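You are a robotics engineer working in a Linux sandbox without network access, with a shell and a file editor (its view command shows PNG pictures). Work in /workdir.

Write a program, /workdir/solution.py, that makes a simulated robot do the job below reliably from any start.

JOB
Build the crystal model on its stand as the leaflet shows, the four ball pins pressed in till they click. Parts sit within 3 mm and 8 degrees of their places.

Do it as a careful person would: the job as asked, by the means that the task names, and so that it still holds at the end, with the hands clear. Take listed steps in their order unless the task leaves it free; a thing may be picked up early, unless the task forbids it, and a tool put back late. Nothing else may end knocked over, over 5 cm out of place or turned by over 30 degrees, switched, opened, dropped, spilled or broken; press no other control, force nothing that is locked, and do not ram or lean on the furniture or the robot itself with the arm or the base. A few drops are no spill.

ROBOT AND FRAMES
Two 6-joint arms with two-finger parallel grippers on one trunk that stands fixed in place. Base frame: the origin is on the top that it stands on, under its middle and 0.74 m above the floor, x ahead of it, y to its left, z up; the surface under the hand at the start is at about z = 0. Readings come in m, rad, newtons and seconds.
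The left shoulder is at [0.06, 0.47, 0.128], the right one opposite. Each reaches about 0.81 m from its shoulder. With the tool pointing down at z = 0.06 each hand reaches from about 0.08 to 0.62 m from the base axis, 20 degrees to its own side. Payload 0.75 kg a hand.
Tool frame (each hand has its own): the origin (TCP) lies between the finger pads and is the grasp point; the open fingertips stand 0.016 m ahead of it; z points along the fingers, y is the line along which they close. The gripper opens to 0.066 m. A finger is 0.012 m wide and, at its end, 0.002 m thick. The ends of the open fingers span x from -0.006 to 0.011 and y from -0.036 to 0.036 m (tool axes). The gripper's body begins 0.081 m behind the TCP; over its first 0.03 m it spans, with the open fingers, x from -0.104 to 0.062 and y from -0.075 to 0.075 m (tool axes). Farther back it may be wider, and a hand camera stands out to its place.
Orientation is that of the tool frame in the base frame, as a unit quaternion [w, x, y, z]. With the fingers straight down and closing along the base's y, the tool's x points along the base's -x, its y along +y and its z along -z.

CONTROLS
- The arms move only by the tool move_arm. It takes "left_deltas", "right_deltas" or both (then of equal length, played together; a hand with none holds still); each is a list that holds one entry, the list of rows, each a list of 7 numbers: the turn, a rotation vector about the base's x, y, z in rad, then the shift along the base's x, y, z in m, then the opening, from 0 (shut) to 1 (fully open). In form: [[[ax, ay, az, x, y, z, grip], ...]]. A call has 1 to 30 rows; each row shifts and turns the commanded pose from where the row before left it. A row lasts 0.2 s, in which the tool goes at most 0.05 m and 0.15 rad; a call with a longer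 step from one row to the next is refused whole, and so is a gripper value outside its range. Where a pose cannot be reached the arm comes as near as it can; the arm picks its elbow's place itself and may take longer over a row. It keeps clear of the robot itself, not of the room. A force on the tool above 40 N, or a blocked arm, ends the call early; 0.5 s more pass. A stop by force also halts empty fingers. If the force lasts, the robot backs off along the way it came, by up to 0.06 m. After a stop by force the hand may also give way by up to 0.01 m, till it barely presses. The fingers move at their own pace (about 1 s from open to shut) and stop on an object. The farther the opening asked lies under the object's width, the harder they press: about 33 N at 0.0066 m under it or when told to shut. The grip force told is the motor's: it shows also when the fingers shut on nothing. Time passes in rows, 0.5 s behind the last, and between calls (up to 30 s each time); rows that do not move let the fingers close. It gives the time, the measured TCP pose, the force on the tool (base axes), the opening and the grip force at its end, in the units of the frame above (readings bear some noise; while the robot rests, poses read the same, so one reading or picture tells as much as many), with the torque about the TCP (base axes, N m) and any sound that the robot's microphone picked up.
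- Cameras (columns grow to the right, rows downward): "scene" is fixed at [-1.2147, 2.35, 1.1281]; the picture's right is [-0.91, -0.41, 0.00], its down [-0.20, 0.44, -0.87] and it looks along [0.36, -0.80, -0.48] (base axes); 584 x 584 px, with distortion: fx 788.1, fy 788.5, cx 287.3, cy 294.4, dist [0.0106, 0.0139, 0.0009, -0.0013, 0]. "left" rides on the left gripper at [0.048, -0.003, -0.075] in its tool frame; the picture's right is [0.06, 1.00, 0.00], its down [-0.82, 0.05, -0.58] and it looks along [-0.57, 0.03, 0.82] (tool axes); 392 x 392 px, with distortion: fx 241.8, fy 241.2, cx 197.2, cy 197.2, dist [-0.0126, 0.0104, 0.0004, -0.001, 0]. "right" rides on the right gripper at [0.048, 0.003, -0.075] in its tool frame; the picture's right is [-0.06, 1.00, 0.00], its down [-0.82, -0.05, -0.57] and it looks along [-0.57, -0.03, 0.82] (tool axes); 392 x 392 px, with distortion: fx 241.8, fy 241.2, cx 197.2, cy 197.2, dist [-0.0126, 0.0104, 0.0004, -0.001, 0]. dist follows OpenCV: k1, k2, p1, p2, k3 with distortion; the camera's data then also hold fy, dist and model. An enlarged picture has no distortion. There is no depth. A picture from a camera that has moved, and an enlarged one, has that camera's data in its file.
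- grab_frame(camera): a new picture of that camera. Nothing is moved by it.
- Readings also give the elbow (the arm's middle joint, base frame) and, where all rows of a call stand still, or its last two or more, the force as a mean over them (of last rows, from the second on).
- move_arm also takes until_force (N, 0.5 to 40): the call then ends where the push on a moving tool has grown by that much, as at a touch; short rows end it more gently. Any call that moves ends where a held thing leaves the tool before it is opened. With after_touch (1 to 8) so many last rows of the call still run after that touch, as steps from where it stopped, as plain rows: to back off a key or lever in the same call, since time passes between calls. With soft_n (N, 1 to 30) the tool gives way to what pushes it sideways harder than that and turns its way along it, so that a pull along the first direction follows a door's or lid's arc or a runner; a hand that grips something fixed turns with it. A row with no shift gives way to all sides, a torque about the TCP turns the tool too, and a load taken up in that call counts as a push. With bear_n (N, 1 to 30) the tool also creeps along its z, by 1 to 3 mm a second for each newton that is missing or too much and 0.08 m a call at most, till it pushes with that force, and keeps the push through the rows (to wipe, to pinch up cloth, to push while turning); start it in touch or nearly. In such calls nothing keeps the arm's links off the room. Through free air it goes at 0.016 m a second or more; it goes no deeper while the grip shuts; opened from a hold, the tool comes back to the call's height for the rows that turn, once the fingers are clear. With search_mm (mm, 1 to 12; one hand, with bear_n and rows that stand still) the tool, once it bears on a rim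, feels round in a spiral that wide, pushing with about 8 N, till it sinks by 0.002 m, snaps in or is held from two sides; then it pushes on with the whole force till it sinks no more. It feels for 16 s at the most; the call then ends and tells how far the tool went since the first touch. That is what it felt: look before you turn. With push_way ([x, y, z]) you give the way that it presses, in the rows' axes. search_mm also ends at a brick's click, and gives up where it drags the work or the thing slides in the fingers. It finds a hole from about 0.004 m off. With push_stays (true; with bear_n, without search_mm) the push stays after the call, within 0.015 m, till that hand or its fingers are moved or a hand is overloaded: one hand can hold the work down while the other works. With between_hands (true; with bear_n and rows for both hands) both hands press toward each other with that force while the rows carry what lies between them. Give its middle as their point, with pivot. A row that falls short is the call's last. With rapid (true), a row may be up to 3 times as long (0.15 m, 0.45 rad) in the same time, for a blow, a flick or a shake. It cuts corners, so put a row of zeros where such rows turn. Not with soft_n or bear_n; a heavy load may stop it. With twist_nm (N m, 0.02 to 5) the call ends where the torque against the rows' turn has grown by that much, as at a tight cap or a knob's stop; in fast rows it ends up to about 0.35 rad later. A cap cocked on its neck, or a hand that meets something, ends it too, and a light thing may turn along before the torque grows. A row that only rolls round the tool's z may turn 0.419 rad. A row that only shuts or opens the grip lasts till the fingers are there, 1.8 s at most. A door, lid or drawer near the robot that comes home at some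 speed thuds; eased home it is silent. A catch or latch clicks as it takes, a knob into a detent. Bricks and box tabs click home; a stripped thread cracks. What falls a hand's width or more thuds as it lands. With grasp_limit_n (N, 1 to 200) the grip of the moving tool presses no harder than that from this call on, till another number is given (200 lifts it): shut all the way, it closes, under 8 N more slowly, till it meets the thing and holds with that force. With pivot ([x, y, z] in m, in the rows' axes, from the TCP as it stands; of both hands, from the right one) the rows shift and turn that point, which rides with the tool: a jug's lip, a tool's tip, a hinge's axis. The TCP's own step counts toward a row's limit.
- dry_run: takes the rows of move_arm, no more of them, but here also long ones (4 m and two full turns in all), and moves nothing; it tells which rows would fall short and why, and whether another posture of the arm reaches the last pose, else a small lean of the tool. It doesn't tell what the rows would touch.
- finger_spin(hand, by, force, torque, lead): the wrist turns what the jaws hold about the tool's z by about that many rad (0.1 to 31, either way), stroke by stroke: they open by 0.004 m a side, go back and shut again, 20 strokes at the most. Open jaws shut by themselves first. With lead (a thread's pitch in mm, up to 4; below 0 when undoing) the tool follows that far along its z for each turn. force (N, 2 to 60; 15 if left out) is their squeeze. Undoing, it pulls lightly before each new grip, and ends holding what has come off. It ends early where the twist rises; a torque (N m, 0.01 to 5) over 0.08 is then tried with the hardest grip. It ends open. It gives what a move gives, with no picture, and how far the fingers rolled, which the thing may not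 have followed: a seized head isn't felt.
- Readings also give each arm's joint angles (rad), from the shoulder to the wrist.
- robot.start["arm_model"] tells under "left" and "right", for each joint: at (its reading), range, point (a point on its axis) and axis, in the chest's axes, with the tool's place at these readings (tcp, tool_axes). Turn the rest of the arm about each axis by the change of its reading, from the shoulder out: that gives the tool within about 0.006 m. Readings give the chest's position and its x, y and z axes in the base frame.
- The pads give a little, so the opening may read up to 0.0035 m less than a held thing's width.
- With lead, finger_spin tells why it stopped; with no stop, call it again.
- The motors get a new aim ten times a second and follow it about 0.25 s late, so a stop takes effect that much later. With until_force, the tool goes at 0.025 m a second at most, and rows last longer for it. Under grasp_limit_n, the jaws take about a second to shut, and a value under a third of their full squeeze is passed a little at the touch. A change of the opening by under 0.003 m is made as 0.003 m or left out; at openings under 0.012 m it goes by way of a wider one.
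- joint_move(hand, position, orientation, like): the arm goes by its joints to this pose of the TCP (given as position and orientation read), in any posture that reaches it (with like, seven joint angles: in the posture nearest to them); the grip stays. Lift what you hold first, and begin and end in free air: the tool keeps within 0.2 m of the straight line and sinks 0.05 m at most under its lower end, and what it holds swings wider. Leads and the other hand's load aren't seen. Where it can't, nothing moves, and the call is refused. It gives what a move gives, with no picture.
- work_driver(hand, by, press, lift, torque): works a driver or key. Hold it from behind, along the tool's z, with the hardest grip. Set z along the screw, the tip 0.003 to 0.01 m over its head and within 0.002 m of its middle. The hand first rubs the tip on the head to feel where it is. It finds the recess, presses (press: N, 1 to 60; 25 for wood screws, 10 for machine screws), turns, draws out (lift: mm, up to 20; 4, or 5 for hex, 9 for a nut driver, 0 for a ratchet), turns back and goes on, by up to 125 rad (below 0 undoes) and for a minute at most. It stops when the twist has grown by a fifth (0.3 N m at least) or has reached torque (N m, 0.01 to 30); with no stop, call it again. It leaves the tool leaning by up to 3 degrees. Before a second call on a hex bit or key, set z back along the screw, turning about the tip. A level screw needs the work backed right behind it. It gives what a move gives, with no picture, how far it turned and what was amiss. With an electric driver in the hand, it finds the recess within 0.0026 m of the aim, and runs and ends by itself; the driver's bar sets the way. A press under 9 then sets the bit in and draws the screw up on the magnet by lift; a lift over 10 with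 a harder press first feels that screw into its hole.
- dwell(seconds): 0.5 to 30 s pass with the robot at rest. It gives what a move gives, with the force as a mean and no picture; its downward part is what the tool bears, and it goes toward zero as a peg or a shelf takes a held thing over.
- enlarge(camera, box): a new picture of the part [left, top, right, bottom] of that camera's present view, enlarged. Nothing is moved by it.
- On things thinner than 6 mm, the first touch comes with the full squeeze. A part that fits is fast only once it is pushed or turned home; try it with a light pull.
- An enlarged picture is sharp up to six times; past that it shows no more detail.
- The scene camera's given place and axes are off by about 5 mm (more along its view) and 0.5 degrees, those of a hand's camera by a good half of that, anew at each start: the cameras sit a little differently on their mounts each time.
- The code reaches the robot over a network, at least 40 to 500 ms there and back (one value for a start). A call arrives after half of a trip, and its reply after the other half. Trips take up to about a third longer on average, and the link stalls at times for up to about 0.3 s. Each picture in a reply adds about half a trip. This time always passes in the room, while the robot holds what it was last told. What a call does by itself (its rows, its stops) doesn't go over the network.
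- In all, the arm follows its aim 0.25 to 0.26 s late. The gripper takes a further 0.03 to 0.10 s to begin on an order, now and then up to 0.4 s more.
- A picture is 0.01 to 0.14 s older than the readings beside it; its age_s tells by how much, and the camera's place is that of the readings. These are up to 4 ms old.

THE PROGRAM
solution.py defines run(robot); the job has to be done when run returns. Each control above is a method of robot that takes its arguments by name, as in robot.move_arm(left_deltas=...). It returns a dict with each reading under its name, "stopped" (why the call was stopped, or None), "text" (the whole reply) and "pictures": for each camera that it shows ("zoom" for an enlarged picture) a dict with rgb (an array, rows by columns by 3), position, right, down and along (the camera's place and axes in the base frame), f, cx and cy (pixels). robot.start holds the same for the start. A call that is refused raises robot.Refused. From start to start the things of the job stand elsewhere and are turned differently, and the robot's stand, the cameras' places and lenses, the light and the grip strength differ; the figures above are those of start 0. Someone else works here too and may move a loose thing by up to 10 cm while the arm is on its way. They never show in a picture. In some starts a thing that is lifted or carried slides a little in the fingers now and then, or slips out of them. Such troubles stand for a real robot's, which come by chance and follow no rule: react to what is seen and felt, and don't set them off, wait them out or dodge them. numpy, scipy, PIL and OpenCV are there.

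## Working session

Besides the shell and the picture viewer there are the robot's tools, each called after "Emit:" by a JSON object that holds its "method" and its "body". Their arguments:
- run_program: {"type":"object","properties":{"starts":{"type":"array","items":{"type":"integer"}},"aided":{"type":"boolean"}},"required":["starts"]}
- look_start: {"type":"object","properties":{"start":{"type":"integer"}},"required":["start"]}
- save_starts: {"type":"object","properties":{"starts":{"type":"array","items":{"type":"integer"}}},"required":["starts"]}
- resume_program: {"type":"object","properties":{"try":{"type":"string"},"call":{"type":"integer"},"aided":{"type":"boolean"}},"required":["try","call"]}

Start 0 reads:
clock: 0.0
left_position: [0.3238, 0.1428, 0.223]
left_orientation: [-0.004, 0.001, 1.0, 0.004]
left_force: [1.5, 0.7, -0.7]
left_torque: [0.04, -0.03, 0.01]
left_finger_gap: 0.066
left_gripper_force: 0.1
left_joint angles: [0.892, 0.22, 0.0, 1.302, 0.002, 1.634, 0.89]
left_elbow: [0.1378, 0.3739, 0.408]
right_position: [0.3215, -0.149, 0.2232]
right_orientation: [-0.003, -0.001, 1.0, -0.006]
right_force: [-0.2, 0.1, 0.4]
right_torque: [0.0, 0.01, 0.0]
right_finger_gap: 0.066
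right_gripper_force: 0.1
right_joint angles: [0.888, 0.197, 0.0, 1.333, 0.0, 1.625, 0.887]
right_elbow: [0.134, -0.3789, 0.411]
chest position: [-0.0, -0.0, 0.1279]
chest axes: [[1.0, 0.0, 0.0], [0.0, 1.0, 0.0], [0.0, 0.0, 1.0]]
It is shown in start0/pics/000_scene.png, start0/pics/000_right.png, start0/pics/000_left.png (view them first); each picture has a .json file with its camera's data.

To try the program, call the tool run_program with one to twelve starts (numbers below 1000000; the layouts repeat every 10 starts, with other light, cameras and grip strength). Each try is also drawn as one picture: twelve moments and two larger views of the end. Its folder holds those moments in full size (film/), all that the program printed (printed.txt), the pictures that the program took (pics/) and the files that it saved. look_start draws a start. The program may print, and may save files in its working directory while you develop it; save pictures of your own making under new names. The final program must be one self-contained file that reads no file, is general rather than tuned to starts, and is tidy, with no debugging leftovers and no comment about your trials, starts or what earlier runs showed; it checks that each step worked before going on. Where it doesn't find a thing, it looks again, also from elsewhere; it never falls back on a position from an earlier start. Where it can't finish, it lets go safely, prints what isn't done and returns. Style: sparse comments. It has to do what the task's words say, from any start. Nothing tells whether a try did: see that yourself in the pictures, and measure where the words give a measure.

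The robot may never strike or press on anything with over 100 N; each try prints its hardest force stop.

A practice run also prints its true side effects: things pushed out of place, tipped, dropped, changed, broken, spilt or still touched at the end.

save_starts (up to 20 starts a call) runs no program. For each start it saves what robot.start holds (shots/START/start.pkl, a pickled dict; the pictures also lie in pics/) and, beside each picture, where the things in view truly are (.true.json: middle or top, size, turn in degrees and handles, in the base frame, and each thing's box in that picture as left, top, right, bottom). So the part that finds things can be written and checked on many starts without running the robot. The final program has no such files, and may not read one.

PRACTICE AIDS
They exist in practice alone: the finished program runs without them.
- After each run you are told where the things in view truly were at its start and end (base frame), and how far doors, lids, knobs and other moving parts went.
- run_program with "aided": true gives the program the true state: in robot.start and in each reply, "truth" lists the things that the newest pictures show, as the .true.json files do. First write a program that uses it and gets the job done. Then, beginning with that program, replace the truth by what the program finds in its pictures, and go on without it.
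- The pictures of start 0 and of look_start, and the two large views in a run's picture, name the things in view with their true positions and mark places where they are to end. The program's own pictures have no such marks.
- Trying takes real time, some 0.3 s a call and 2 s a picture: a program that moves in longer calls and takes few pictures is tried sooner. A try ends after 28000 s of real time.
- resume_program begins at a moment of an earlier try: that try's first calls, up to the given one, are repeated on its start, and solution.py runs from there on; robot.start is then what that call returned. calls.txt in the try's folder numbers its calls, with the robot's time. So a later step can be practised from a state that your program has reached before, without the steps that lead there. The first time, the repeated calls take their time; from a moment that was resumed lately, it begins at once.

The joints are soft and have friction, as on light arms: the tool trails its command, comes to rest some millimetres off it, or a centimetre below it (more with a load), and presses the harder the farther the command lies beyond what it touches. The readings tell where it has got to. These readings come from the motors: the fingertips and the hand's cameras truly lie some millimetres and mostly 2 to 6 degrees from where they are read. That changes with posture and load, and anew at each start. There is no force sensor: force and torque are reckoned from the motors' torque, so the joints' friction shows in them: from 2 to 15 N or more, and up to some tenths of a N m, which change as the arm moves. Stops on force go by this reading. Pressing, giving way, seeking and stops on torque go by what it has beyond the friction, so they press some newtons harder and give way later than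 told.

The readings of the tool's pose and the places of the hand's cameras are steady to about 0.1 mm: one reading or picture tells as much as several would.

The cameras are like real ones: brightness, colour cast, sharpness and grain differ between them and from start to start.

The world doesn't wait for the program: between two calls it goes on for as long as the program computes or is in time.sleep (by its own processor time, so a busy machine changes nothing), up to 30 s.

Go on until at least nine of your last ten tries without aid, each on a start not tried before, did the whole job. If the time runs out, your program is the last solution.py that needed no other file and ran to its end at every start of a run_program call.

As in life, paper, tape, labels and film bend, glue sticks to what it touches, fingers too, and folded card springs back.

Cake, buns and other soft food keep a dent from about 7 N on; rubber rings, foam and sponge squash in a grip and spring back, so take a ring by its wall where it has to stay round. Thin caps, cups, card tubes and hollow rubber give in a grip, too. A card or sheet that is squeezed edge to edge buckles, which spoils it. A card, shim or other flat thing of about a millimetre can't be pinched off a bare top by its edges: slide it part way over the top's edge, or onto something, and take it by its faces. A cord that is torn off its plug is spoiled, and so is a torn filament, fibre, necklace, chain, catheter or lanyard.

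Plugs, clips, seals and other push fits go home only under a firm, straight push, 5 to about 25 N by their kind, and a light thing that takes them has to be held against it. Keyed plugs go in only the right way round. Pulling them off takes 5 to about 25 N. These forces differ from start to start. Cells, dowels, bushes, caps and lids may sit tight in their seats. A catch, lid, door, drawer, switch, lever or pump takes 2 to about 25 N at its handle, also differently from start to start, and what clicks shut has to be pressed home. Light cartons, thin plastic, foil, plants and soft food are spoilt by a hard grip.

```bash
cd /workdir; ls -laR . | head -50; cat start0/pics/*.json; nproc; free -g; python3 -V
```

```text
.:
total 16
drwxr-xr-x  4 agent agent 4096 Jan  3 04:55 .
drwxr-xr-x 22 root  root  4096 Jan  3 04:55 ..
drwxr-xr-x  2 agent agent 4096 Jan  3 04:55 pics
drwxr-xr-x  3 agent agent 4096 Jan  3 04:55 start0

./pics:
total 8
drwxr-xr-x 2 agent agent 4096 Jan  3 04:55 .
drwxr-xr-x 4 agent agent 4096 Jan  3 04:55 ..

./start0:
total 12
drwxr-xr-x 3 agent agent 4096 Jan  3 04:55 .
drwxr-xr-x 4 agent agent 4096 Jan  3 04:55 ..
drwxr-xr-x 2 agent agent 4096 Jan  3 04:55 pics

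./start0/pics:
total 904
drwxr-xr-x 2 agent agent   4096 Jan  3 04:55 .
drwxr-xr-x 3 agent agent   4096 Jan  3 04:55 ..
-rw-r--r-- 1 agent agent    276 Jan  1  1970 000_left.json
-rw-r--r-- 1 agent agent 210265 Jan  1  1970 000_left.png
-rw-r--r-- 1 agent agent    279 Jan  1  1970 000_right.json
-rw-r--r-- 1 agent agent 223115 Jan  1  1970 000_right.png
-rw-r--r-- 1 agent agent    276 Jan  1  1970 000_scene.json
-rw-r--r-- 1 agent agent 465378 Jan  1  1970 000_scene.png
{"position": [0.2768, 0.1393, 0.2986], "right": [-0.0583, 0.9982, 0.0093], "down": [0.8209, 0.0426, 0.5695], "along": [0.5682, 0.0408, -0.8219], "f": 241.8, "cx": 197.2, "cy": 197.2, "fy": 241.2, "dist": [-0.0126, 0.0104, 0.0004, -0.001, 0], "model": "radial", "age_s": 0.015}{"position": [0.2749, -0.1455, 0.2984], "right": [0.0589, 0.9982, -0.0124], "down": [0.8205, -0.0413, 0.5702], "along": [0.5687, -0.0437, -0.8214], "f": 241.8, "cx": 197.2, "cy": 197.2, "fy": 241.2, "dist": [-0.0126, 0.0104, 0.0004, -0.001, 0], "model": "radial", "age_s": 0.038}{"position": [-1.2147, 2.35, 1.1281], "right": [-0.9105, -0.4134, 0.0], "down": [-0.2005, 0.4415, -0.8746], "along": [0.3616, -0.7963, -0.4849], "f": 788.1, "cx": 287.3, "cy": 294.4, "fy": 788.5, "dist": [0.0106, 0.0139, 0.0009, -0.0013, 0], "model": "radial", "age_s": 0.046}2
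               total        used        free      shared  buff/cache   available
Mem:               3           0           3           0           0           3
Swap:              0           0           0
Python 3.13.15
```

View /workdir/start0/pics/000_scene.png

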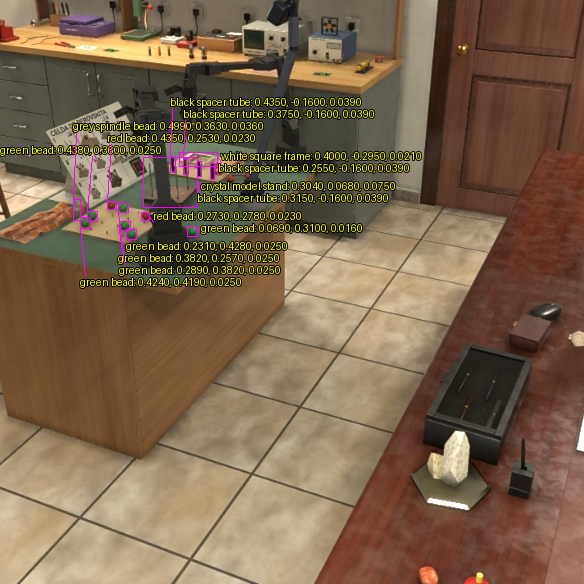

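View /workdir/start0/pics/000_right.png

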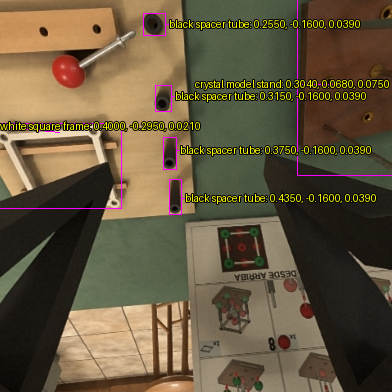

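View /workdir/start0/pics/000_left.png

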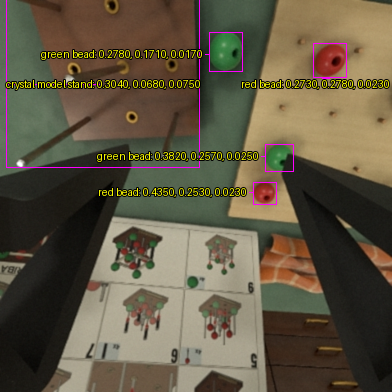

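Emit:
{"method": "save_starts", "body": {"starts": [0,1,2,3,4,5,6,7,8,9,10,11,12,13,14,15,16,17,18,19]}}

```text
shots/0: start.pkl, pics/000_scene.true.json, pics/000_right.true.json, pics/000_left.true.json
shots/1: start.pkl, pics/000_scene.true.json, pics/000_right.true.json, pics/000_left.true.json
shots/2: start.pkl, pics/000_scene.true.json, pics/000_right.true.json, pics/000_left.true.json
shots/3: start.pkl, pics/000_scene.true.json, pics/000_right.true.json, pics/000_left.true.json
shots/4: start.pkl, pics/000_scene.true.json, pics/000_right.true.json, pics/000_left.true.json
shots/5: start.pkl, pics/000_scene.true.json, pics/000_right.true.json, pics/000_left.true.json
shots/6: start.pkl, pics/000_scene.true.json, pics/000_right.true.json, pics/000_left.true.json
shots/7: start.pkl, pics/000_scene.true.json, pics/000_right.true.json, pics/000_left.true.json
shots/8: start.pkl, pics/000_scene.true.json, pics/000_right.true.json, pics/000_left.true.json
shots/9: start.pkl, pics/000_scene.true.json, pics/000_right.true.json, pics/000_left.true.json
shots/10: start.pkl, pics/000_scene.true.json, pics/000_right.true.json, pics/000_left.true.json
shots/11: start.pkl, pics/000_scene.true.json, pics/000_right.true.json, pics/000_left.true.json
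shots/12: start.pkl, pics/000_scene.true.json, pics/000_right.true.json, pics/000_left.true.json
shots/13: start.pkl, pics/000_scene.true.json, pics/000_right.true.json, pics/000_left.true.json
shots/14: start.pkl, pics/000_scene.true.json, pics/000_right.true.json, pics/000_left.true.json
shots/15: start.pkl, pics/000_scene.true.json, pics/000_right.true.json, pics/000_left.true.json
shots/16: start.pkl, pics/000_scene.true.json, pics/000_right.true.json, pics/000_left.true.json
shots/17: start.pkl, pics/000_scene.true.json, pics/000_right.true.json, pics/000_left.true.json
shots/18: start.pkl, pics/000_scene.true.json, pics/000_right.true.json, pics/000_left.true.json
shots/19: start.pkl, pics/000_scene.true.json, pics/000_right.true.json, pics/000_left.true.json
```

Emit:
{"method": "look_start", "body": {"start": 1}}

```text
clock: 0.0
left_position: [0.3518, 0.0461, 0.2215]
left_orientation: [-0.004, 0.0, 1.0, 0.007]
left_force: [2.3, -3.9, 2.2]
left_torque: [0.07, 0.1, 0.02]
left_finger_gap: 0.066
left_gripper_force: 0.0
left_joint angles: [0.969, 0.674, 0.0, 0.572, 0.0, 1.913, 0.967]
left_elbow: [0.1919, 0.2779, 0.3249]
right_position: [0.2693, -0.2308, 0.3211]
right_orientation: [-0.004, -0.001, 1.0, -0.005]
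right_force: [0.8, 0.1, -1.0]
right_torque: [0.03, -0.06, -0.04]
right_finger_gap: 0.066
right_gripper_force: 0.1
right_joint angles: [0.852, -0.086, 0.0, 1.356, 0.0, 1.885, 0.85]
right_elbow: [0.082, -0.445, 0.4321]
chest position: [0.0, 0.0, 0.128]
chest axes: [[1.0, 0.0004, 0.0], [-0.0004, 1.0, 0.0], [0.0, 0.0, 1.0]]
pictures: runs/002_start1/pics/000_scene.png, runs/002_start1/pics/000_right.png, runs/002_start1/pics/000_left.png
```

```bash
cd /workdir; python3 -c "
import json,pickle
for c in ['scene','right','left']:
    d=json.load(open(f'shots/0/pics/000_{c}.true.json'))
    print(c,type(d))
    if isinstance(d,dict):
        for k,v in d.items(): print(k,v)
    else:
        for v in d: print(v)
s=pickle.load(open('shots/0/start.pkl','rb'))
for k,v in s.items():
    if k!='pictures': print(k,v)
print({k:{a:(b if a!='rgb' else b.shape) for a,b in v.items()} for k,v in s['pictures'].items()})
"; pip list 2>/dev/null; which gcc g++ cc
```

```text
scene <class 'dict'>
time_s 0.0
things [{'name': 'crystal model stand', 'centre': [0.304, 0.068, 0.075], 'size': [0.15, 0.15, 0.151], 'yaw': 99.0, 'tilt': 0, 'foot_top_z': [0.0, 0.151], 'box': [143, 157, 197, 207]}, {'name': 'green bead', 'centre': [0.069, 0.31, 0.016], 'size': [0.034, 0.034, 0.032], 'yaw': 148.0, 'tilt': 0, 'foot_top_z': [0.0, 0.032], 'box': [187, 226, 197, 236]}, {'name': 'green bead', 'centre': [0.231, 0.428, 0.025], 'size': [0.034, 0.034, 0.032], 'yaw': -65.0, 'tilt': 0, 'foot_top_z': [0.009, 0.041], 'box': [126, 229, 136, 239]}, {'name': 'green bead', 'centre': [0.382, 0.257, 0.025], 'size': [0.034, 0.034, 0.032], 'yaw': -173.0, 'tilt': 0, 'foot_top_z': [0.009, 0.041], 'box': [118, 203, 128, 212]}, {'name': 'red bead', 'centre': [0.273, 0.278, 0.023], 'size': [0.03, 0.03, 0.027], 'yaw': -146.0, 'tilt':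 0, 'foot_top_z': [0.009, 0.036], 'box': [141, 212, 149, 220]}, {'name': 'green bead', 'centre': [0.289, 0.382, 0.025], 'size': [0.034, 0.034, 0.032], 'yaw': -72.0, 'tilt': 0, 'foot_top_z': [0.009, 0.041], 'box': [119, 221, 130, 230]}, {'name': 'green bead', 'centre': [0.278, 0.171, 0.017], 'size': [0.034, 0.034, 0.032], 'yaw': 127.0, 'tilt': 147, 'foot_top_z': [-0.009, 0.043]}, {'name': 'green bead', 'centre': [0.424, 0.419, 0.025], 'size': [0.034, 0.034, 0.032], 'yaw': -177.0, 'tilt': 0, 'foot_top_z': [0.009, 0.041], 'box': [80, 217, 90, 228]}, {'name': 'green bead', 'centre': [0.438, 0.36, 0.025], 'size': [0.034, 0.034, 0.032], 'yaw': 71.0, 'tilt': 0, 'foot_top_z': [0.009, 0.041], 'box': [87, 211, 97, 221]}, {'name': 'red bead', 'centre': [0.435, 0.253, 0.023], 'size': [0.03, 0.03, 0.027], 'yaw': -136.0, 'tilt': 0, 'foot_top_z': [0.009, 0.036], 'box': [107, 201, 116, 209]}, {'name': 'grey spindle bead', 'centre': [0.499, 0.363, 0.036], 'size': [0.024, 0.024, 0.073], 'yaw': 85.0, 'tilt': 0, 'foot_top_z': [0.0, 0.073], 'box': [73, 199, 80, 220]}, {'name': 'black spacer tube', 'centre': [0.255, -0.16, 0.039], 'size': [0.014, 0.014, 0.06], 'yaw': -90.0, 'tilt': 0, 'foot_top_z': [0.009, 0.069], 'box': [210, 163, 214, 179]}, {'name': 'black spacer tube', 'centre': [0.315, -0.16, 0.039], 'size': [0.014, 0.014, 0.06], 'yaw': -90.0, 'tilt': 0, 'foot_top_z': [0.009, 0.069], 'box': [197, 161, 201, 176]}, {'name': 'black spacer tube', 'centre': [0.375, -0.16, 0.039], 'size': [0.014, 0.014, 0.06], 'yaw': -90.0, 'tilt': 0, 'foot_top_z': [0.009, 0.069], 'box': [183, 158, 188, 174]}, {'name': 'black spacer tube', 'centre': [0.435, -0.16, 0.039], 'size': [0.014, 0.014, 0.06], 'yaw': -90.0, 'tilt': 0, 'foot_top_z': [0.009, 0.069], 'box': [170, 157, 175, 172]}, {'name': 'white square frame',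 'centre': [0.4, -0.295, 0.021], 'size': [0.116, 0.116, 0.008], 'yaw': -90.0, 'tilt': 0, 'foot_top_z': [0.017, 0.025], 'box': [179, 152, 217, 166]}]
right <class 'dict'>
time_s 0.0
things [{'name': 'crystal model stand', 'centre': [0.304, 0.068, 0.075], 'size': [0.15, 0.15, 0.151], 'yaw': 99.0, 'tilt': 0, 'foot_top_z': [0.0, 0.151], 'box': [297, -2, 397, 175]}, {'name': 'green bead', 'centre': [0.069, 0.31, 0.016], 'size': [0.034, 0.034, 0.032], 'yaw': 148.0, 'tilt': 0, 'foot_top_z': [0.0, 0.032]}, {'name': 'green bead', 'centre': [0.231, 0.428, 0.025], 'size': [0.034, 0.034, 0.032], 'yaw': -65.0, 'tilt': 0, 'foot_top_z': [0.009, 0.041]}, {'name': 'green bead', 'centre': [0.382, 0.257, 0.025], 'size': [0.034, 0.034, 0.032], 'yaw': -173.0, 'tilt': 0, 'foot_top_z': [0.009, 0.041]}, {'name': 'red bead', 'centre': [0.273, 0.278, 0.023], 'size': [0.03, 0.03, 0.027], 'yaw': -146.0, 'tilt': 0, 'foot_top_z': [0.009, 0.036]}, {'name': 'green bead', 'centre': [0.289, 0.382, 0.025], 'size': [0.034, 0.034, 0.032], 'yaw': -72.0, 'tilt': 0, 'foot_top_z': [0.009, 0.041]}, {'name': 'green bead', 'centre': [0.278, 0.171, 0.017], 'size': [0.034, 0.034, 0.032], 'yaw': 127.0, 'tilt': 147, 'foot_top_z': [-0.009, 0.043]}, {'name': 'green bead', 'centre': [0.424, 0.419, 0.025], 'size': [0.034, 0.034, 0.032], 'yaw': -177.0, 'tilt': 0, 'foot_top_z': [0.009, 0.041]}, {'name': 'green bead', 'centre': [0.438, 0.36, 0.025], 'size': [0.034, 0.034, 0.032], 'yaw': 71.0, 'tilt': 0, 'foot_top_z': [0.009, 0.041]}, {'name': 'red bead', 'centre': [0.435, 0.253, 0.023], 'size': [0.03, 0.03, 0.027], 'yaw': -136.0, 'tilt': 0, 'foot_top_z': [0.009, 0.036]}, {'name': 'grey spindle bead', 'centre': [0.499, 0.363, 0.036], 'size': [0.024, 0.024, 0.073], 'yaw': 85.0, 'tilt': 0, 'foot_top_z': [0.0, 0.073]}, {'name':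 'black spacer tube', 'centre': [0.255, -0.16, 0.039], 'size': [0.014, 0.014, 0.06], 'yaw': -90.0, 'tilt': 0, 'foot_top_z': [0.009, 0.069], 'box': [143, 13, 165, 35]}, {'name': 'black spacer tube', 'centre': [0.315, -0.16, 0.039], 'size': [0.014, 0.014, 0.06], 'yaw': -90.0, 'tilt': 0, 'foot_top_z': [0.009, 0.069], 'box': [155, 85, 171, 111]}, {'name': 'black spacer tube', 'centre': [0.375, -0.16, 0.039], 'size': [0.014, 0.014, 0.06], 'yaw': -90.0, 'tilt': 0, 'foot_top_z': [0.009, 0.069], 'box': [163, 137, 176, 169]}, {'name': 'black spacer tube', 'centre': [0.435, -0.16, 0.039], 'size': [0.014, 0.014, 0.06], 'yaw': -90.0, 'tilt': 0, 'foot_top_z': [0.009, 0.069], 'box': [169, 179, 181, 214]}, {'name': 'white square frame', 'centre': [0.4, -0.295, 0.021], 'size': [0.116, 0.116, 0.008], 'yaw': -90.0, 'tilt': 0, 'foot_top_z': [0.017, 0.025], 'box': [-3, 123, 121, 208]}]
left <class 'dict'>
time_s 0.0
things [{'name': 'crystal model stand', 'centre': [0.304, 0.068, 0.075], 'size': [0.15, 0.15, 0.151], 'yaw': 99.0, 'tilt': 0, 'foot_top_z': [0.0, 0.151], 'box': [6, -3, 199, 167]}, {'name': 'green bead', 'centre': [0.069, 0.31, 0.016], 'size': [0.034, 0.034, 0.032], 'yaw': 148.0, 'tilt': 0, 'foot_top_z': [0.0, 0.032]}, {'name': 'green bead', 'centre': [0.231, 0.428, 0.025], 'size': [0.034, 0.034, 0.032], 'yaw': -65.0, 'tilt': 0, 'foot_top_z': [0.009, 0.041]}, {'name': 'green bead', 'centre': [0.382, 0.257, 0.025], 'size': [0.034, 0.034, 0.032], 'yaw': -173.0, 'tilt': 0, 'foot_top_z': [0.009, 0.041], 'box': [265, 144, 293, 171]}, {'name': 'red bead', 'centre': [0.273, 0.278, 0.023], 'size': [0.03, 0.03, 0.027], 'yaw': -146.0, 'tilt': 0, 'foot_top_z': [0.009, 0.036], 'box': [313, 43, 346, 77]}, {'name': 'green bead', 'centre': [0.289, 0.382, 0.025], 'size': [0.034, 0.034, 0.032],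 'yaw': -72.0, 'tilt': 0, 'foot_top_z': [0.009, 0.041]}, {'name': 'green bead', 'centre': [0.278, 0.171, 0.017], 'size': [0.034, 0.034, 0.032], 'yaw': 127.0, 'tilt': 147, 'foot_top_z': [-0.009, 0.043], 'box': [209, 32, 242, 71]}, {'name': 'green bead', 'centre': [0.424, 0.419, 0.025], 'size': [0.034, 0.034, 0.032], 'yaw': -177.0, 'tilt': 0, 'foot_top_z': [0.009, 0.041]}, {'name': 'green bead', 'centre': [0.438, 0.36, 0.025], 'size': [0.034, 0.034, 0.032], 'yaw': 71.0, 'tilt': 0, 'foot_top_z': [0.009, 0.041]}, {'name': 'red bead', 'centre': [0.435, 0.253, 0.023], 'size': [0.03, 0.03, 0.027], 'yaw': -136.0, 'tilt': 0, 'foot_top_z': [0.009, 0.036], 'box': [253, 182, 276, 204]}, {'name': 'grey spindle bead', 'centre': [0.499, 0.363, 0.036], 'size': [0.024, 0.024, 0.073], 'yaw': 85.0, 'tilt': 0, 'foot_top_z': [0.0, 0.073]}, {'name': 'black spacer tube', 'centre': [0.255, -0.16, 0.039], 'size': [0.014, 0.014, 0.06], 'yaw': -90.0, 'tilt': 0, 'foot_top_z': [0.009, 0.069]}, {'name': 'black spacer tube', 'centre': [0.315, -0.16, 0.039], 'size': [0.014, 0.014, 0.06], 'yaw': -90.0, 'tilt': 0, 'foot_top_z': [0.009, 0.069]}, {'name': 'black spacer tube', 'centre': [0.375, -0.16, 0.039], 'size': [0.014, 0.014, 0.06], 'yaw': -90.0, 'tilt': 0, 'foot_top_z': [0.009, 0.069]}, {'name': 'black spacer tube', 'centre': [0.435, -0.16, 0.039], 'size': [0.014, 0.014, 0.06], 'yaw': -90.0, 'tilt': 0, 'foot_top_z': [0.009, 0.069]}, {'name': 'white square frame', 'centre': [0.4, -0.295, 0.021], 'size': [0.116, 0.116, 0.008], 'yaw': -90.0, 'tilt': 0, 'foot_top_z': [0.017, 0.025]}]
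stopped None
text clock: 0.0
left_position: [0.3238, 0.1428, 0.223]
left_orientation: [-0.004, 0.001, 1.0, 0.004]
left_force: [1.5, 0.7, -0.7]
left_torque: [0.04, -0.03, 0.01]
left_finger_gap: 0.066
left_gripper_force: 0.1
left_joint angles: [0.892, 0.22, 0.0, 1.302, 0.002, 1.634, 0.89]
left_elbow: [0.1378, 0.3739, 0.408]
right_position: [0.3215, -0.149, 0.2232]
right_orientation: [-0.003, -0.001, 1.0, -0.006]
right_force: [-0.2, 0.1, 0.4]
right_torque: [0.0, 0.01, 0.0]
right_finger_gap: 0.066
right_gripper_force: 0.1
right_joint angles: [0.888, 0.197, 0.0, 1.333, 0.0, 1.625, 0.887]
right_elbow: [0.134, -0.3789, 0.411]
chest position: [-0.0, -0.0, 0.1279]
chest axes: [[1.0, 0.0, 0.0], [0.0, 1.0, 0.0], [0.0, 0.0, 1.0]]
clock 0.0
left_position [0.3238, 0.1428, 0.223]
left_orientation [-0.004, 0.001, 1.0, 0.004]
left_force [1.5, 0.7, -0.7]
left_torque [0.04, -0.03, 0.01]
left_finger_gap 0.066
left_gripper_force 0.1
left_joint angles [0.892, 0.22, 0.0, 1.302, 0.002, 1.634, 0.89]
left_elbow [0.1378, 0.3739, 0.408]
right_position [0.3215, -0.149, 0.2232]
right_orientation [-0.003, -0.001, 1.0, -0.006]
right_force [-0.2, 0.1, 0.4]
right_torque [0.0, 0.01, 0.0]
right_finger_gap 0.066
right_gripper_force 0.1
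right_joint angles [0.888, 0.197, 0.0, 1.333, 0.0, 1.625, 0.887]
right_elbow [0.134, -0.3789, 0.411]
chest position [-0.0, -0.0, 0.1279]
chest axes [[1.0, 0.0, 0.0], [0.0, 1.0, 0.0], [0.0, 0.0, 1.0]]
arm_model {'left': {'at': [0.89134, 0.21921, 0.0, 1.30202, 0.0014, 1.6331, 0.88942], 'range': [[-3.05433, 3.05433], [-1.81514, 1.22173], [0.0, 0.0], [0.03491, 3.10669], [-3.05433, 3.05433], [-1.8326, 2.19911], [-3.05433, 3.05433]], 'point': [[0.06, 0.47, -0.048], [0.06, 0.47, 0.0], [0.06, 0.47, 0.0], [0.1375, 0.374, 0.2799], [0.263, 0.2186, 0.2898], [0.3258, 0.1409, 0.2947], [0.3248, 0.1419, 0.19]], 'axis': [[0.0, 0.0, -1.0], [0.7779, 0.6283, 0.0], [0.0, 0.0, 0.0], [0.7779, 0.6283, 0.0], [-0.6276, 0.777, -0.0494], [0.778, 0.6283, -0.0015], [0.0092, -0.0091, 0.9999]], 'slides': [False, False, False, False, False, False, False], 'tcp': [0.324, 0.1427, 0.095], 'tool_axes': [[-1.0, 0.0013, 0.0085], [0.0013, 1.0, 0.0091], [-0.0084, 0.0091, -0.9999]]}, 'right': {'at': [0.88785, 0.1967, 0.0, 1.33396, -0.0007, 1.62543, 0.88593], 'range': [[-3.05433, 3.05433], [-1.81514, 1.22173], [0.0, 0.0], [0.03491, 3.10669], [-3.05433, 3.05433], [-1.8326, 2.19911], [-3.05433, 3.05433]], 'point': [[0.06, -0.47, -0.048], [0.06, -0.47, 0.0], [0.06, -0.47, 0.0], [0.1338, -0.3792, 0.2826], [0.26, -0.2242, 0.2907], [0.323, -0.1467, 0.2947], [0.3221, -0.148, 0.19]], 'axis': [[0.0, 0.0, 1.0], [-0.7757, 0.6311, 0.0], [0.0, 0.0, 0.0], [-0.7757, 0.6311, 0.0], [0.6306, 0.775, 0.0402], [-0.7757, 0.6312, -0.0008], [-0.0085, -0.0117, -0.9999]], 'slides': [False, False, False, False, False, False, False], 'tcp': [0.3214, -0.1491, 0.095], 'tool_axes': [[-1.0, -0.0009, 0.0077], [-0.001, 0.9999, -0.0117], [-0.0077, -0.0117, -0.9999]]}}
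{'scene': {'position': array([-1.2147,  2.35  ,  1.1281]), 'right': array([-0.9105, -0.4134,  0.    ]), 'down': array([-0.2005,  0.4415, -0.8746]), 'along': array([ 0.3616, -0.7963, -0.4849]), 'f': 788.1, 'cx': 287.3, 'cy': 294.4, 'fy': 788.5, 'dist': array([ 0.0106,  0.0139,  0.0009, -0.0013,  0.    ]), 'model': 'radial', 'age_s': 0.046, 'rgb': (584, 584, 3)}, 'right': {'position': array([ 0.2749, -0.1455,  0.2984]), 'right': array([ 0.0589,  0.9982, -0.0124]), 'down': array([ 0.8205, -0.0413,  0.5702]), 'along': array([ 0.5687, -0.0437, -0.8214]), 'f': 241.8, 'cx': 197.2, 'cy': 197.2, 'fy': 241.2, 'dist': array([-0.0126,  0.0104,  0.0004, -0.001 ,  0.    ]), 'model': 'radial', 'age_s': 0.038, 'rgb': (392, 392, 3)}, 'left': {'position': array([0.2768, 0.1393, 0.2986]), 'right': array([-0.0583,  0.9982,  0.0093]), 'down': array([0.8209, 0.0426, 0.5695]), 'along': array([ 0.5682,  0.0408, -0.8219]), 'f': 241.8, 'cx': 197.2, 'cy': 197.2, 'fy': 241.2, 'dist': array([-0.0126,  0.0104,  0.0004, -0.001 ,  0.    ]), 'model': 'radial', 'age_s': 0.015, 'rgb': (392, 392, 3)}}which: no gcc in (/usr/local/sbin:/usr/local/bin:/usr/sbin:/usr/bin:/sbin:/bin)
which: no g++ in (/usr/local/sbin:/usr/local/bin:/usr/sbin:/usr/bin:/sbin:/bin)
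which: no cc in (/usr/local/sbin:/usr/local/bin:/usr/sbin:/usr/bin:/sbin:/bin)
```

View /workdir/runs/002_start1/pics/000_scene.png

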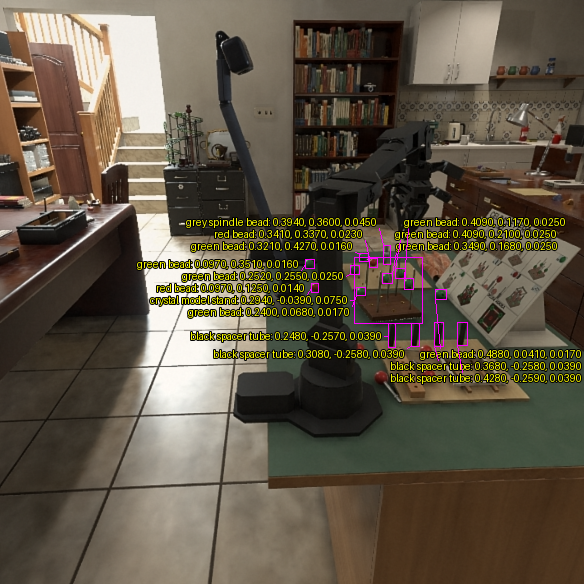

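```bash
cd /workdir; mkdir -p v; python3 -c "
import json,pickle,numpy as np
from PIL import Image
for s in range(12):
    st=pickle.load(open(f'shots/{s}/start.pkl','rb'))
    print('START',s,st['pictures']['scene']['position'],st['pictures']['scene']['f'],st['left_position'],st['right_position'], st['pictures']['left']['f'])
    seen={}
    for c in ['scene','right','left']:
        d=json.load(open(f'shots/{s}/pics/000_{c}.true.json'))
        for t in d['things']: seen[(t['name'],tuple(t['centre']))]=t
    if s<10 or s==10:
      for k in sorted(seen): print('  ',k[0][:12],k[1],seen[k]['yaw'],seen[k]['tilt'])
for a in (0,1):
  im=Image.new('RGB',(584*3,584*2))
  for i in range(6):
    im.paste(Image.open(f'shots/{a*6+i}/pics/000_scene.png'),(i%3*584,i//3*584))
  im.save(f'v/scenes{a}.png')
"; python3 -c "
import cv2,scipy,numpy;print(cv2.__version__,scipy.__version__,numpy.__version__)"; python3 -c "
import pkgutil;print([m.name for m in pkgutil.iter_modules() if 'site-packages' in str(m.module_finder)])"
```

```text
START 0 [-1.2147  2.35    1.1281] 788.1 [0.3238, 0.1428, 0.223] [0.3215, -0.149, 0.2232] 241.8
   black spacer (0.255, -0.16, 0.039) -90.0 0
   black spacer (0.315, -0.16, 0.039) -90.0 0
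   black spacer (0.375, -0.16, 0.039) -90.0 0
   black spacer (0.435, -0.16, 0.039) -90.0 0
   crystal mode (0.304, 0.068, 0.075) 99.0 0
   green bead (0.069, 0.31, 0.016) 148.0 0
   green bead (0.231, 0.428, 0.025) -65.0 0
   green bead (0.278, 0.171, 0.017) 127.0 147
   green bead (0.289, 0.382, 0.025) -72.0 0
   green bead (0.382, 0.257, 0.025) -173.0 0
   green bead (0.424, 0.419, 0.025) -177.0 0
   green bead (0.438, 0.36, 0.025) 71.0 0
   grey spindle (0.499, 0.363, 0.036) 85.0 0
   red bead (0.273, 0.278, 0.023) -146.0 0
   red bead (0.435, 0.253, 0.023) -136.0 0
   white square (0.4, -0.295, 0.021) -90.0 0
START 1 [-0.0683 -1.204   0.5774] 435.7 [0.3518, 0.0461, 0.2215] [0.2693, -0.2308, 0.3211] 241.8
   black spacer (0.248, -0.257, 0.039) -90.0 0
   black spacer (0.308, -0.258, 0.039) -90.0 0
   black spacer (0.368, -0.258, 0.039) -90.0 0
   black spacer (0.428, -0.259, 0.039) -90.0 0
   crystal mode (0.294, -0.039, 0.075) -172.0 0
   green bead (0.097, 0.351, 0.016) -171.0 0
   green bead (0.24, 0.068, 0.017) -9.0 124
   green bead (0.252, 0.255, 0.025) 5.0 2
   green bead (0.321, 0.427, 0.016) 127.0 0
   green bead (0.349, 0.168, 0.025) 155.0 0
   green bead (0.409, 0.117, 0.025) 26.0 0
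   green bead (0.409, 0.21, 0.025) 115.0 0
   green bead (0.488, 0.041, 0.017) -15.0 102
   grey spindle (0.394, 0.36, 0.045) 31.0 0
   red bead (0.097, 0.125, 0.014) -130.0 0
   red bead (0.341, 0.337, 0.023) -49.0 0
START 2 [-1.5035  1.62    1.1307] 580.4 [0.3324, 0.123, 0.2227] [0.3199, -0.1526, 0.2224] 241.8
   black spacer (0.256, -0.152, 0.039) -94.0 0
   black spacer (0.316, -0.156, 0.039) -94.0 0
   black spacer (0.376, -0.16, 0.039) -94.0 0
   black spacer (0.436, -0.163, 0.039) -94.0 0
   crystal mode (0.288, 0.029, 0.075) 11.0 0
   green bead (0.131, 0.301, 0.016) -158.0 0
   green bead (0.266, 0.452, 0.025) 13.0 0
   green bead (0.272, 0.165, 0.016) 124.0 180
   green bead (0.359, 0.493, 0.016) 6.0 79
   green bead (0.423, 0.375, 0.025) -2.0 0
   green bead (0.455, 0.218, 0.025) -18.0 0
   green bead (0.51, 0.331, 0.017) 92.0 79
   grey spindle (0.376, 0.302, 0.045) 86.0 0
   red bead (0.18, 0.241, 0.014) -47.0 0
   red bead (0.455, 0.509, 0.015) -161.0 123
   white square (0.392, -0.296, 0.021) -94.0 0
START 3 [-0.7085 -1.521   1.4767] 573.6 [0.3309, 0.1263, 0.2228] [0.3342, -0.1177, 0.2511] 241.8
   black spacer (0.252, -0.16, 0.039) -88.0 0
   black spacer (0.312, -0.158, 0.039) -88.0 0
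   black spacer (0.372, -0.156, 0.039) -88.0 0
   black spacer (0.432, -0.154, 0.039) -88.0 0
   crystal mode (0.303, 0.012, 0.075) 47.0 0
   green bead (0.188, 0.494, 0.017) 50.0 102
   green bead (0.26, 0.371, 0.025) -90.0 0
   green bead (0.267, 0.579, 0.017) 167.0 79
   green bead (0.325, 0.309, 0.025) -90.0 0
   green bead (0.374, 0.251, 0.025) 139.0 0
   green bead (0.445, 0.269, 0.025) -36.0 0
   green bead (0.468, 0.366, 0.025) -74.0 0
   grey spindle (0.404, 0.403, 0.045) 46.0 0
   red bead (0.121, 0.288, 0.014) 0.0 0
   red bead (0.294, 0.249, 0.023) 150.0 0
   white square (0.402, -0.29, 0.021) -88.0 0
START 4 [-1.2534  1.566   1.4306] 484.0 [0.3279, 0.1342, 0.223] [0.323, -0.1457, 0.2224] 241.8
   black spacer (0.255, -0.16, 0.039) -90.0 0
   black spacer (0.315, -0.16, 0.039) -90.0 0
   black spacer (0.375, -0.16, 0.039) -90.0 0
   black spacer (0.435, -0.16, 0.039) -90.0 0
   crystal mode (0.355, 0.057, 0.075) 33.0 0
   green bead (0.101, 0.23, 0.016) 64.0 0
   green bead (0.26, 0.247, 0.025) -90.0 0
   green bead (0.277, 0.42, 0.025) 5.0 0
   green bead (0.325, 0.247, 0.025) -90.0 0
   green bead (0.442, 0.216, 0.025) -96.0 0
   green bead (0.476, 0.435, 0.025) 81.0 0
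   green bead (0.479, 0.296, 0.025) -79.0 0
   green bead (0.489, 0.355, 0.025) 93.0 0
   grey spindle (0.366, 0.302, 0.045) -27.0 0
   red bead (0.306, 0.479, 0.014) -4.0 6
   white square (0.402, -0.295, 0.021) -90.0 0
START 5 [-0.9972 -1.1342  1.134 ] 429.7 [0.3086, 0.1743, 0.2533] [0.3359, -0.1119, 0.2221] 241.8
   black spacer (0.205, -0.16, 0.039) -90.0 0
   black spacer (0.265, -0.16, 0.039) -90.0 0
   black spacer (0.325, -0.16, 0.039) -90.0 0
   black spacer (0.385, -0.16, 0.039) -90.0 0
   crystal mode (0.325, 0.05, 0.075) 150.0 0
   green bead (0.088, 0.337, 0.016) 127.0 0
   green bead (0.093, 0.241, 0.016) -162.0 0
   green bead (0.164, 0.201, 0.016) -96.0 0
   green bead (0.229, 0.558, 0.017) -8.0 33
   green bead (0.322, 0.456, 0.025) 8.0 0
   green bead (0.34, 0.305, 0.026) -176.0 20
   green bead (0.402, 0.324, 0.025) -67.0 0
   grey spindle (0.281, 0.256, 0.045) 61.0 0
   red bead (0.148, 0.364, 0.015) 137.0 36
   red bead (0.337, 0.229, 0.023) -69.0 0
   white square (0.35, -0.295, 0.021) -90.0 0
START 6 [-0.3705 -1.5818  0.7457] 508.1 [0.2899, 0.0177, 0.2221] [0.2998, -0.2927, 0.3308] 241.8
   black spacer (0.255, -0.26, 0.039) -90.0 0
   black spacer (0.315, -0.26, 0.039) -90.0 0
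   black spacer (0.375, -0.26, 0.039) -90.0 0
   black spacer (0.435, -0.26, 0.039) -90.0 0
   crystal mode (0.238, -0.094, 0.075) 36.0 0
   green bead (0.077, 0.243, 0.016) -131.0 0
   green bead (0.116, 0.355, 0.016) -118.0 0
   green bead (0.16, 0.17, 0.017) 61.0 147
   green bead (0.353, 0.123, 0.025) -75.0 0
   green bead (0.403, 0.379, 0.016) 0.0 0
   green bead (0.453, 0.252, 0.025) 150.0 0
   grey spindle (0.464, 0.305, 0.045) -66.0 0
   red ball pin (0.199, -0.325, 0.01) 157.0 82
   red bead (0.239, 0.195, 0.023) 114.0 0
   red bead (0.413, 0.106, 0.023) -139.0 0
   white square (0.4, -0.395, 0.021) -90.0 0
START 7 [-1.0625  1.7622  0.5275] 504.9 [0.2983, 0.1917, 0.2842] [0.2716, -0.1026, 0.2821] 241.8
   black spacer (0.255, -0.16, 0.039) -90.0 0
   black spacer (0.315, -0.16, 0.039) -90.0 0
   black spacer (0.375, -0.16, 0.039) -90.0 0
   black spacer (0.435, -0.16, 0.039) -90.0 0
   crystal mode (0.237, 0.072, 0.075) 113.0 0
   green bead (0.093, 0.25, 0.016) 131.0 0
   green bead (0.204, 0.497, 0.016) 143.0 0
   green bead (0.23, 0.363, 0.025) 130.0 0
   green bead (0.287, 0.418, 0.025) -7.0 0
   green bead (0.301, 0.226, 0.025) 178.0 0
   green bead (0.38, 0.247, 0.025) -102.0 0
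   green bead (0.383, 0.5, 0.016) -16.0 124
   green bead (0.457, 0.229, 0.025) -45.0 0
   grey spindle (0.471, 0.396, 0.045) 25.0 0
   red bead (0.324, 0.339, 0.023) -22.0 0
   white square (0.4, -0.295, 0.021) -90.0 0
START 8 [-0.9405  1.9636  1.1684] 620.6 [0.3275, 0.1365, 0.2775] [0.3563, -0.2198, 0.2233] 241.8
   black spacer (0.255, -0.16, 0.039) -90.0 0
   black spacer (0.315, -0.16, 0.039) -90.0 0
   black spacer (0.375, -0.16, 0.039) -90.0 0
   black spacer (0.435, -0.16, 0.039) -90.0 0
   crystal mode (0.38, 0.062, 0.075) 178.0 0
   green bead (0.063, 0.32, 0.016) -76.0 0
   green bead (0.221, 0.336, 0.025) 5.0 0
   green bead (0.342, 0.287, 0.025) 97.0 0
   green bead (0.437, 0.152, 0.017) 135.0 124
   green bead (0.48, 0.271, 0.025) -165.0 0
   green bead (0.483, 0.454, 0.025) 68.0 0
   green bead (0.511, 0.343, 0.017) -98.0 78
   grey spindle (0.351, 0.203, 0.036) 67.0 0
   red bead (0.199, 0.498, 0.014) 4.0 0
   red bead (0.273, 0.171, 0.014) -12.0 180
   white square (0.4, -0.295, 0.021) -90.0 0
START 9 [-0.4566 -0.5956  1.4775] 373.4 [0.319, 0.1558, 0.2237] [0.3397, -0.1013, 0.2228] 241.8
   black spacer (0.249, -0.165, 0.039) -87.0 0
   black spacer (0.309, -0.161, 0.039) -87.0 0
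   black spacer (0.369, -0.157, 0.039) -87.0 0
   black spacer (0.429, -0.154, 0.039) -87.0 0
   crystal mode (0.323, 0.042, 0.075) -73.0 0
   green bead (0.125, 0.33, 0.016) 134.0 0
   green bead (0.254, 0.518, 0.016) -23.0 180
   green bead (0.271, 0.292, 0.025) -99.0 0
   green bead (0.329, 0.415, 0.025) -63.0 0
   green bead (0.362, 0.353, 0.025) -21.0 0
   green bead (0.424, 0.359, 0.025) -11.0 0
   green bead (0.452, 0.554, 0.017) -69.0 56
   grey spindle (0.387, 0.259, 0.045) -66.0 0
   red bead (0.123, 0.249, 0.014) 15.0 0
   red bead (0.453, 0.253, 0.023) -74.0 0
   white square (0.402, -0.29, 0.021) -87.0 0
START 10 [-0.5783 -1.0702  1.4712] 479.0 [0.3239, 0.1436, 0.2463] [0.3058, -0.1801, 0.2773] 241.8
   black spacer (0.255, -0.16, 0.039) -90.0 0
   black spacer (0.315, -0.16, 0.039) -90.0 0
   black spacer (0.375, -0.16, 0.039) -90.0 0
   black spacer (0.435, -0.16, 0.039) -90.0 0
   crystal mode (0.304, 0.068, 0.075) 99.0 0
   green bead (0.191, 0.229, 0.016) 47.0 0
   green bead (0.231, 0.428, 0.025) -65.0 0
   green bead (0.278, 0.171, 0.017) 127.0 147
   green bead (0.289, 0.382, 0.025) -72.0 0
   green bead (0.382, 0.257, 0.025) -173.0 0
   green bead (0.424, 0.419, 0.025) -177.0 0
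   green bead (0.438, 0.36, 0.025) 71.0 0
   grey spindle (0.499, 0.363, 0.036) 85.0 0
   red bead (0.273, 0.278, 0.023) -146.0 0
   red bead (0.435, 0.253, 0.023) -136.0 0
   white square (0.4, -0.295, 0.021) -90.0 0
START 11 [-0.0508 -1.1659  0.6959] 448.0 [0.353, 0.0362, 0.2213] [0.3148, -0.276, 0.2749] 241.8
4.12.0 1.16.1 2.3.5
['OpenGL', 'PIL', 'absl', 'etils', 'fsspec', 'glfw', 'importlib_resources', 'mujoco', 'numpy', 'scipy', 'typing_extensions', 'zipp']
```

View /workdir/v/scenes0.png

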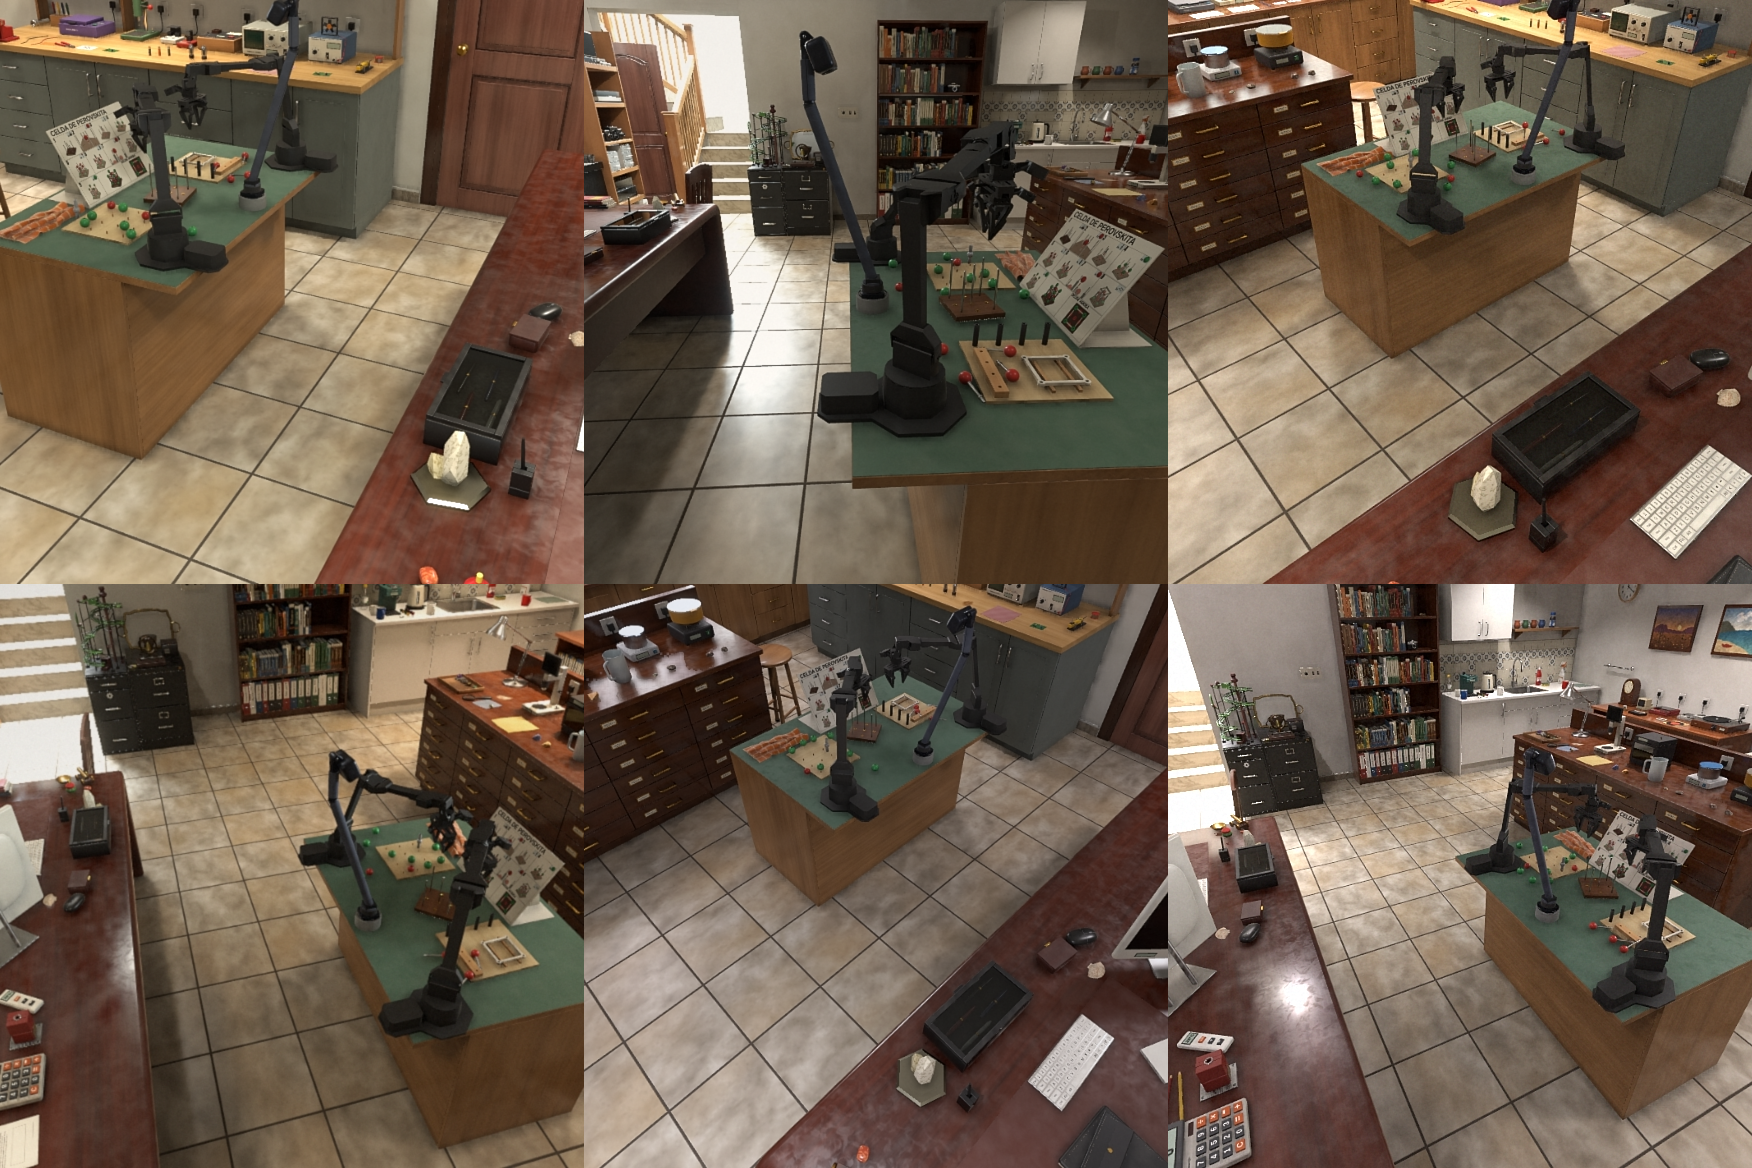

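```bash
cd /workdir; mkdir -p dev; cat > dev/base0.py <<'EOF'
import numpy as np, pickle, time
from scipy.spatial.transform import Rotation as Rot
DOWN=np.array([[-1,0,0],[0,1,0],[0,0,-1.]])
def q2R(q): return Rot.from_quat([q[1],q[2],q[3],q[0]]).as_matrix()
def Rz(a): return Rot.from_rotvec([0,0,np.radians(a)]).as_matrix()
def Ry(a): return Rot.from_rotvec([0,np.radians(a),0]).as_matrix()
def Rx(a): return Rot.from_rotvec([np.radians(a),0,0]).as_matrix()
class Arm:
    def __init__(s,robot,side):
        s.r=robot; s.side=side; s.last=robot.start
        s.p=np.array(robot.start[side+'_position'],float); s.R=q2R(robot.start[side+'_orientation']); s.g=1.0
    def go(s,p=None,R=None,g=None,step=0.04,hold=0,**kw):
        p=s.p if p is None else np.array(p,float); R=s.R if R is None else R
        if g is not None: s.g=g
        rv=Rot.from_matrix(R@s.R.T).as_rotvec(); d=p-s.p
        n=int(max(1,np.ceil(np.linalg.norm(d)/step),np.ceil(np.linalg.norm(rv)/0.13)))
        rows=[[*map(float,rv/n),*map(float,d/n),s.g]]*n+[[0]*6+[s.g]]*hold
        for i in range(0,len(rows),30):
            s.last=s.r.move_arm(**{s.side+'_deltas':[rows[i:i+30]]},**kw)
        s.p=p; s.R=R
        m=np.array(s.last[s.side+'_position'])
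        print(s.side,'cmd',p.round(4),'err mm',((m-p)*1000).round(1),'rot',np.degrees(Rot.from_matrix(q2R(s.last[s.side+'_orientation'])@R.T).as_rotvec()).round(2),'F',s.last[s.side+'_force'],s.last['stopped'],'t',s.last['clock'],list(s.last['pictures']))
        return s.last
EOF
cat dev/base0.py - > solution.py <<'EOF'
def run(robot):
    L=Arm(robot,'left'); R=Arm(robot,'right')
    R.go([0.3,-0.3,0.25],DOWN)
    print(R.last['text'])
    r=robot.grab_frame(camera='right'); print(r['text'], r.keys())
    L.go([0.36,0.0,0.25],Ry(-5)@DOWN)
    robot.grab_frame(camera='left')
    L.go([0.38,0.0,0.3],Ry(-35)@DOWN)
    robot.grab_frame(camera='left')
    for y in range(3):
        for x in range(3):
            r=robot.enlarge(camera='left',box=[60+x*90,10+y*90,60+x*90+100,10+y*90+100])
    print(r['text'],{k:(v if k!='rgb' else v.shape) for k,v in r['pictures']['zoom'].items()})
    L.go([0.25,0.05,0.25],Ry(15)@DOWN)
    robot.grab_frame(camera='left')
    robot.enlarge(camera='left',box=[98,98,294,294])
    L.go([0.25,0.3,0.25],Ry(15)@DOWN)
    robot.grab_frame(camera='left')
    robot.enlarge(camera='left',box=[0,0,392,392])
    R.go([0.25,-0.25,0.2],Ry(15)@DOWN)
    robot.grab_frame(camera='right')
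    robot.enlarge(camera='right',box=[0,0,392,392])
EOF
```

```text
(no output)
```

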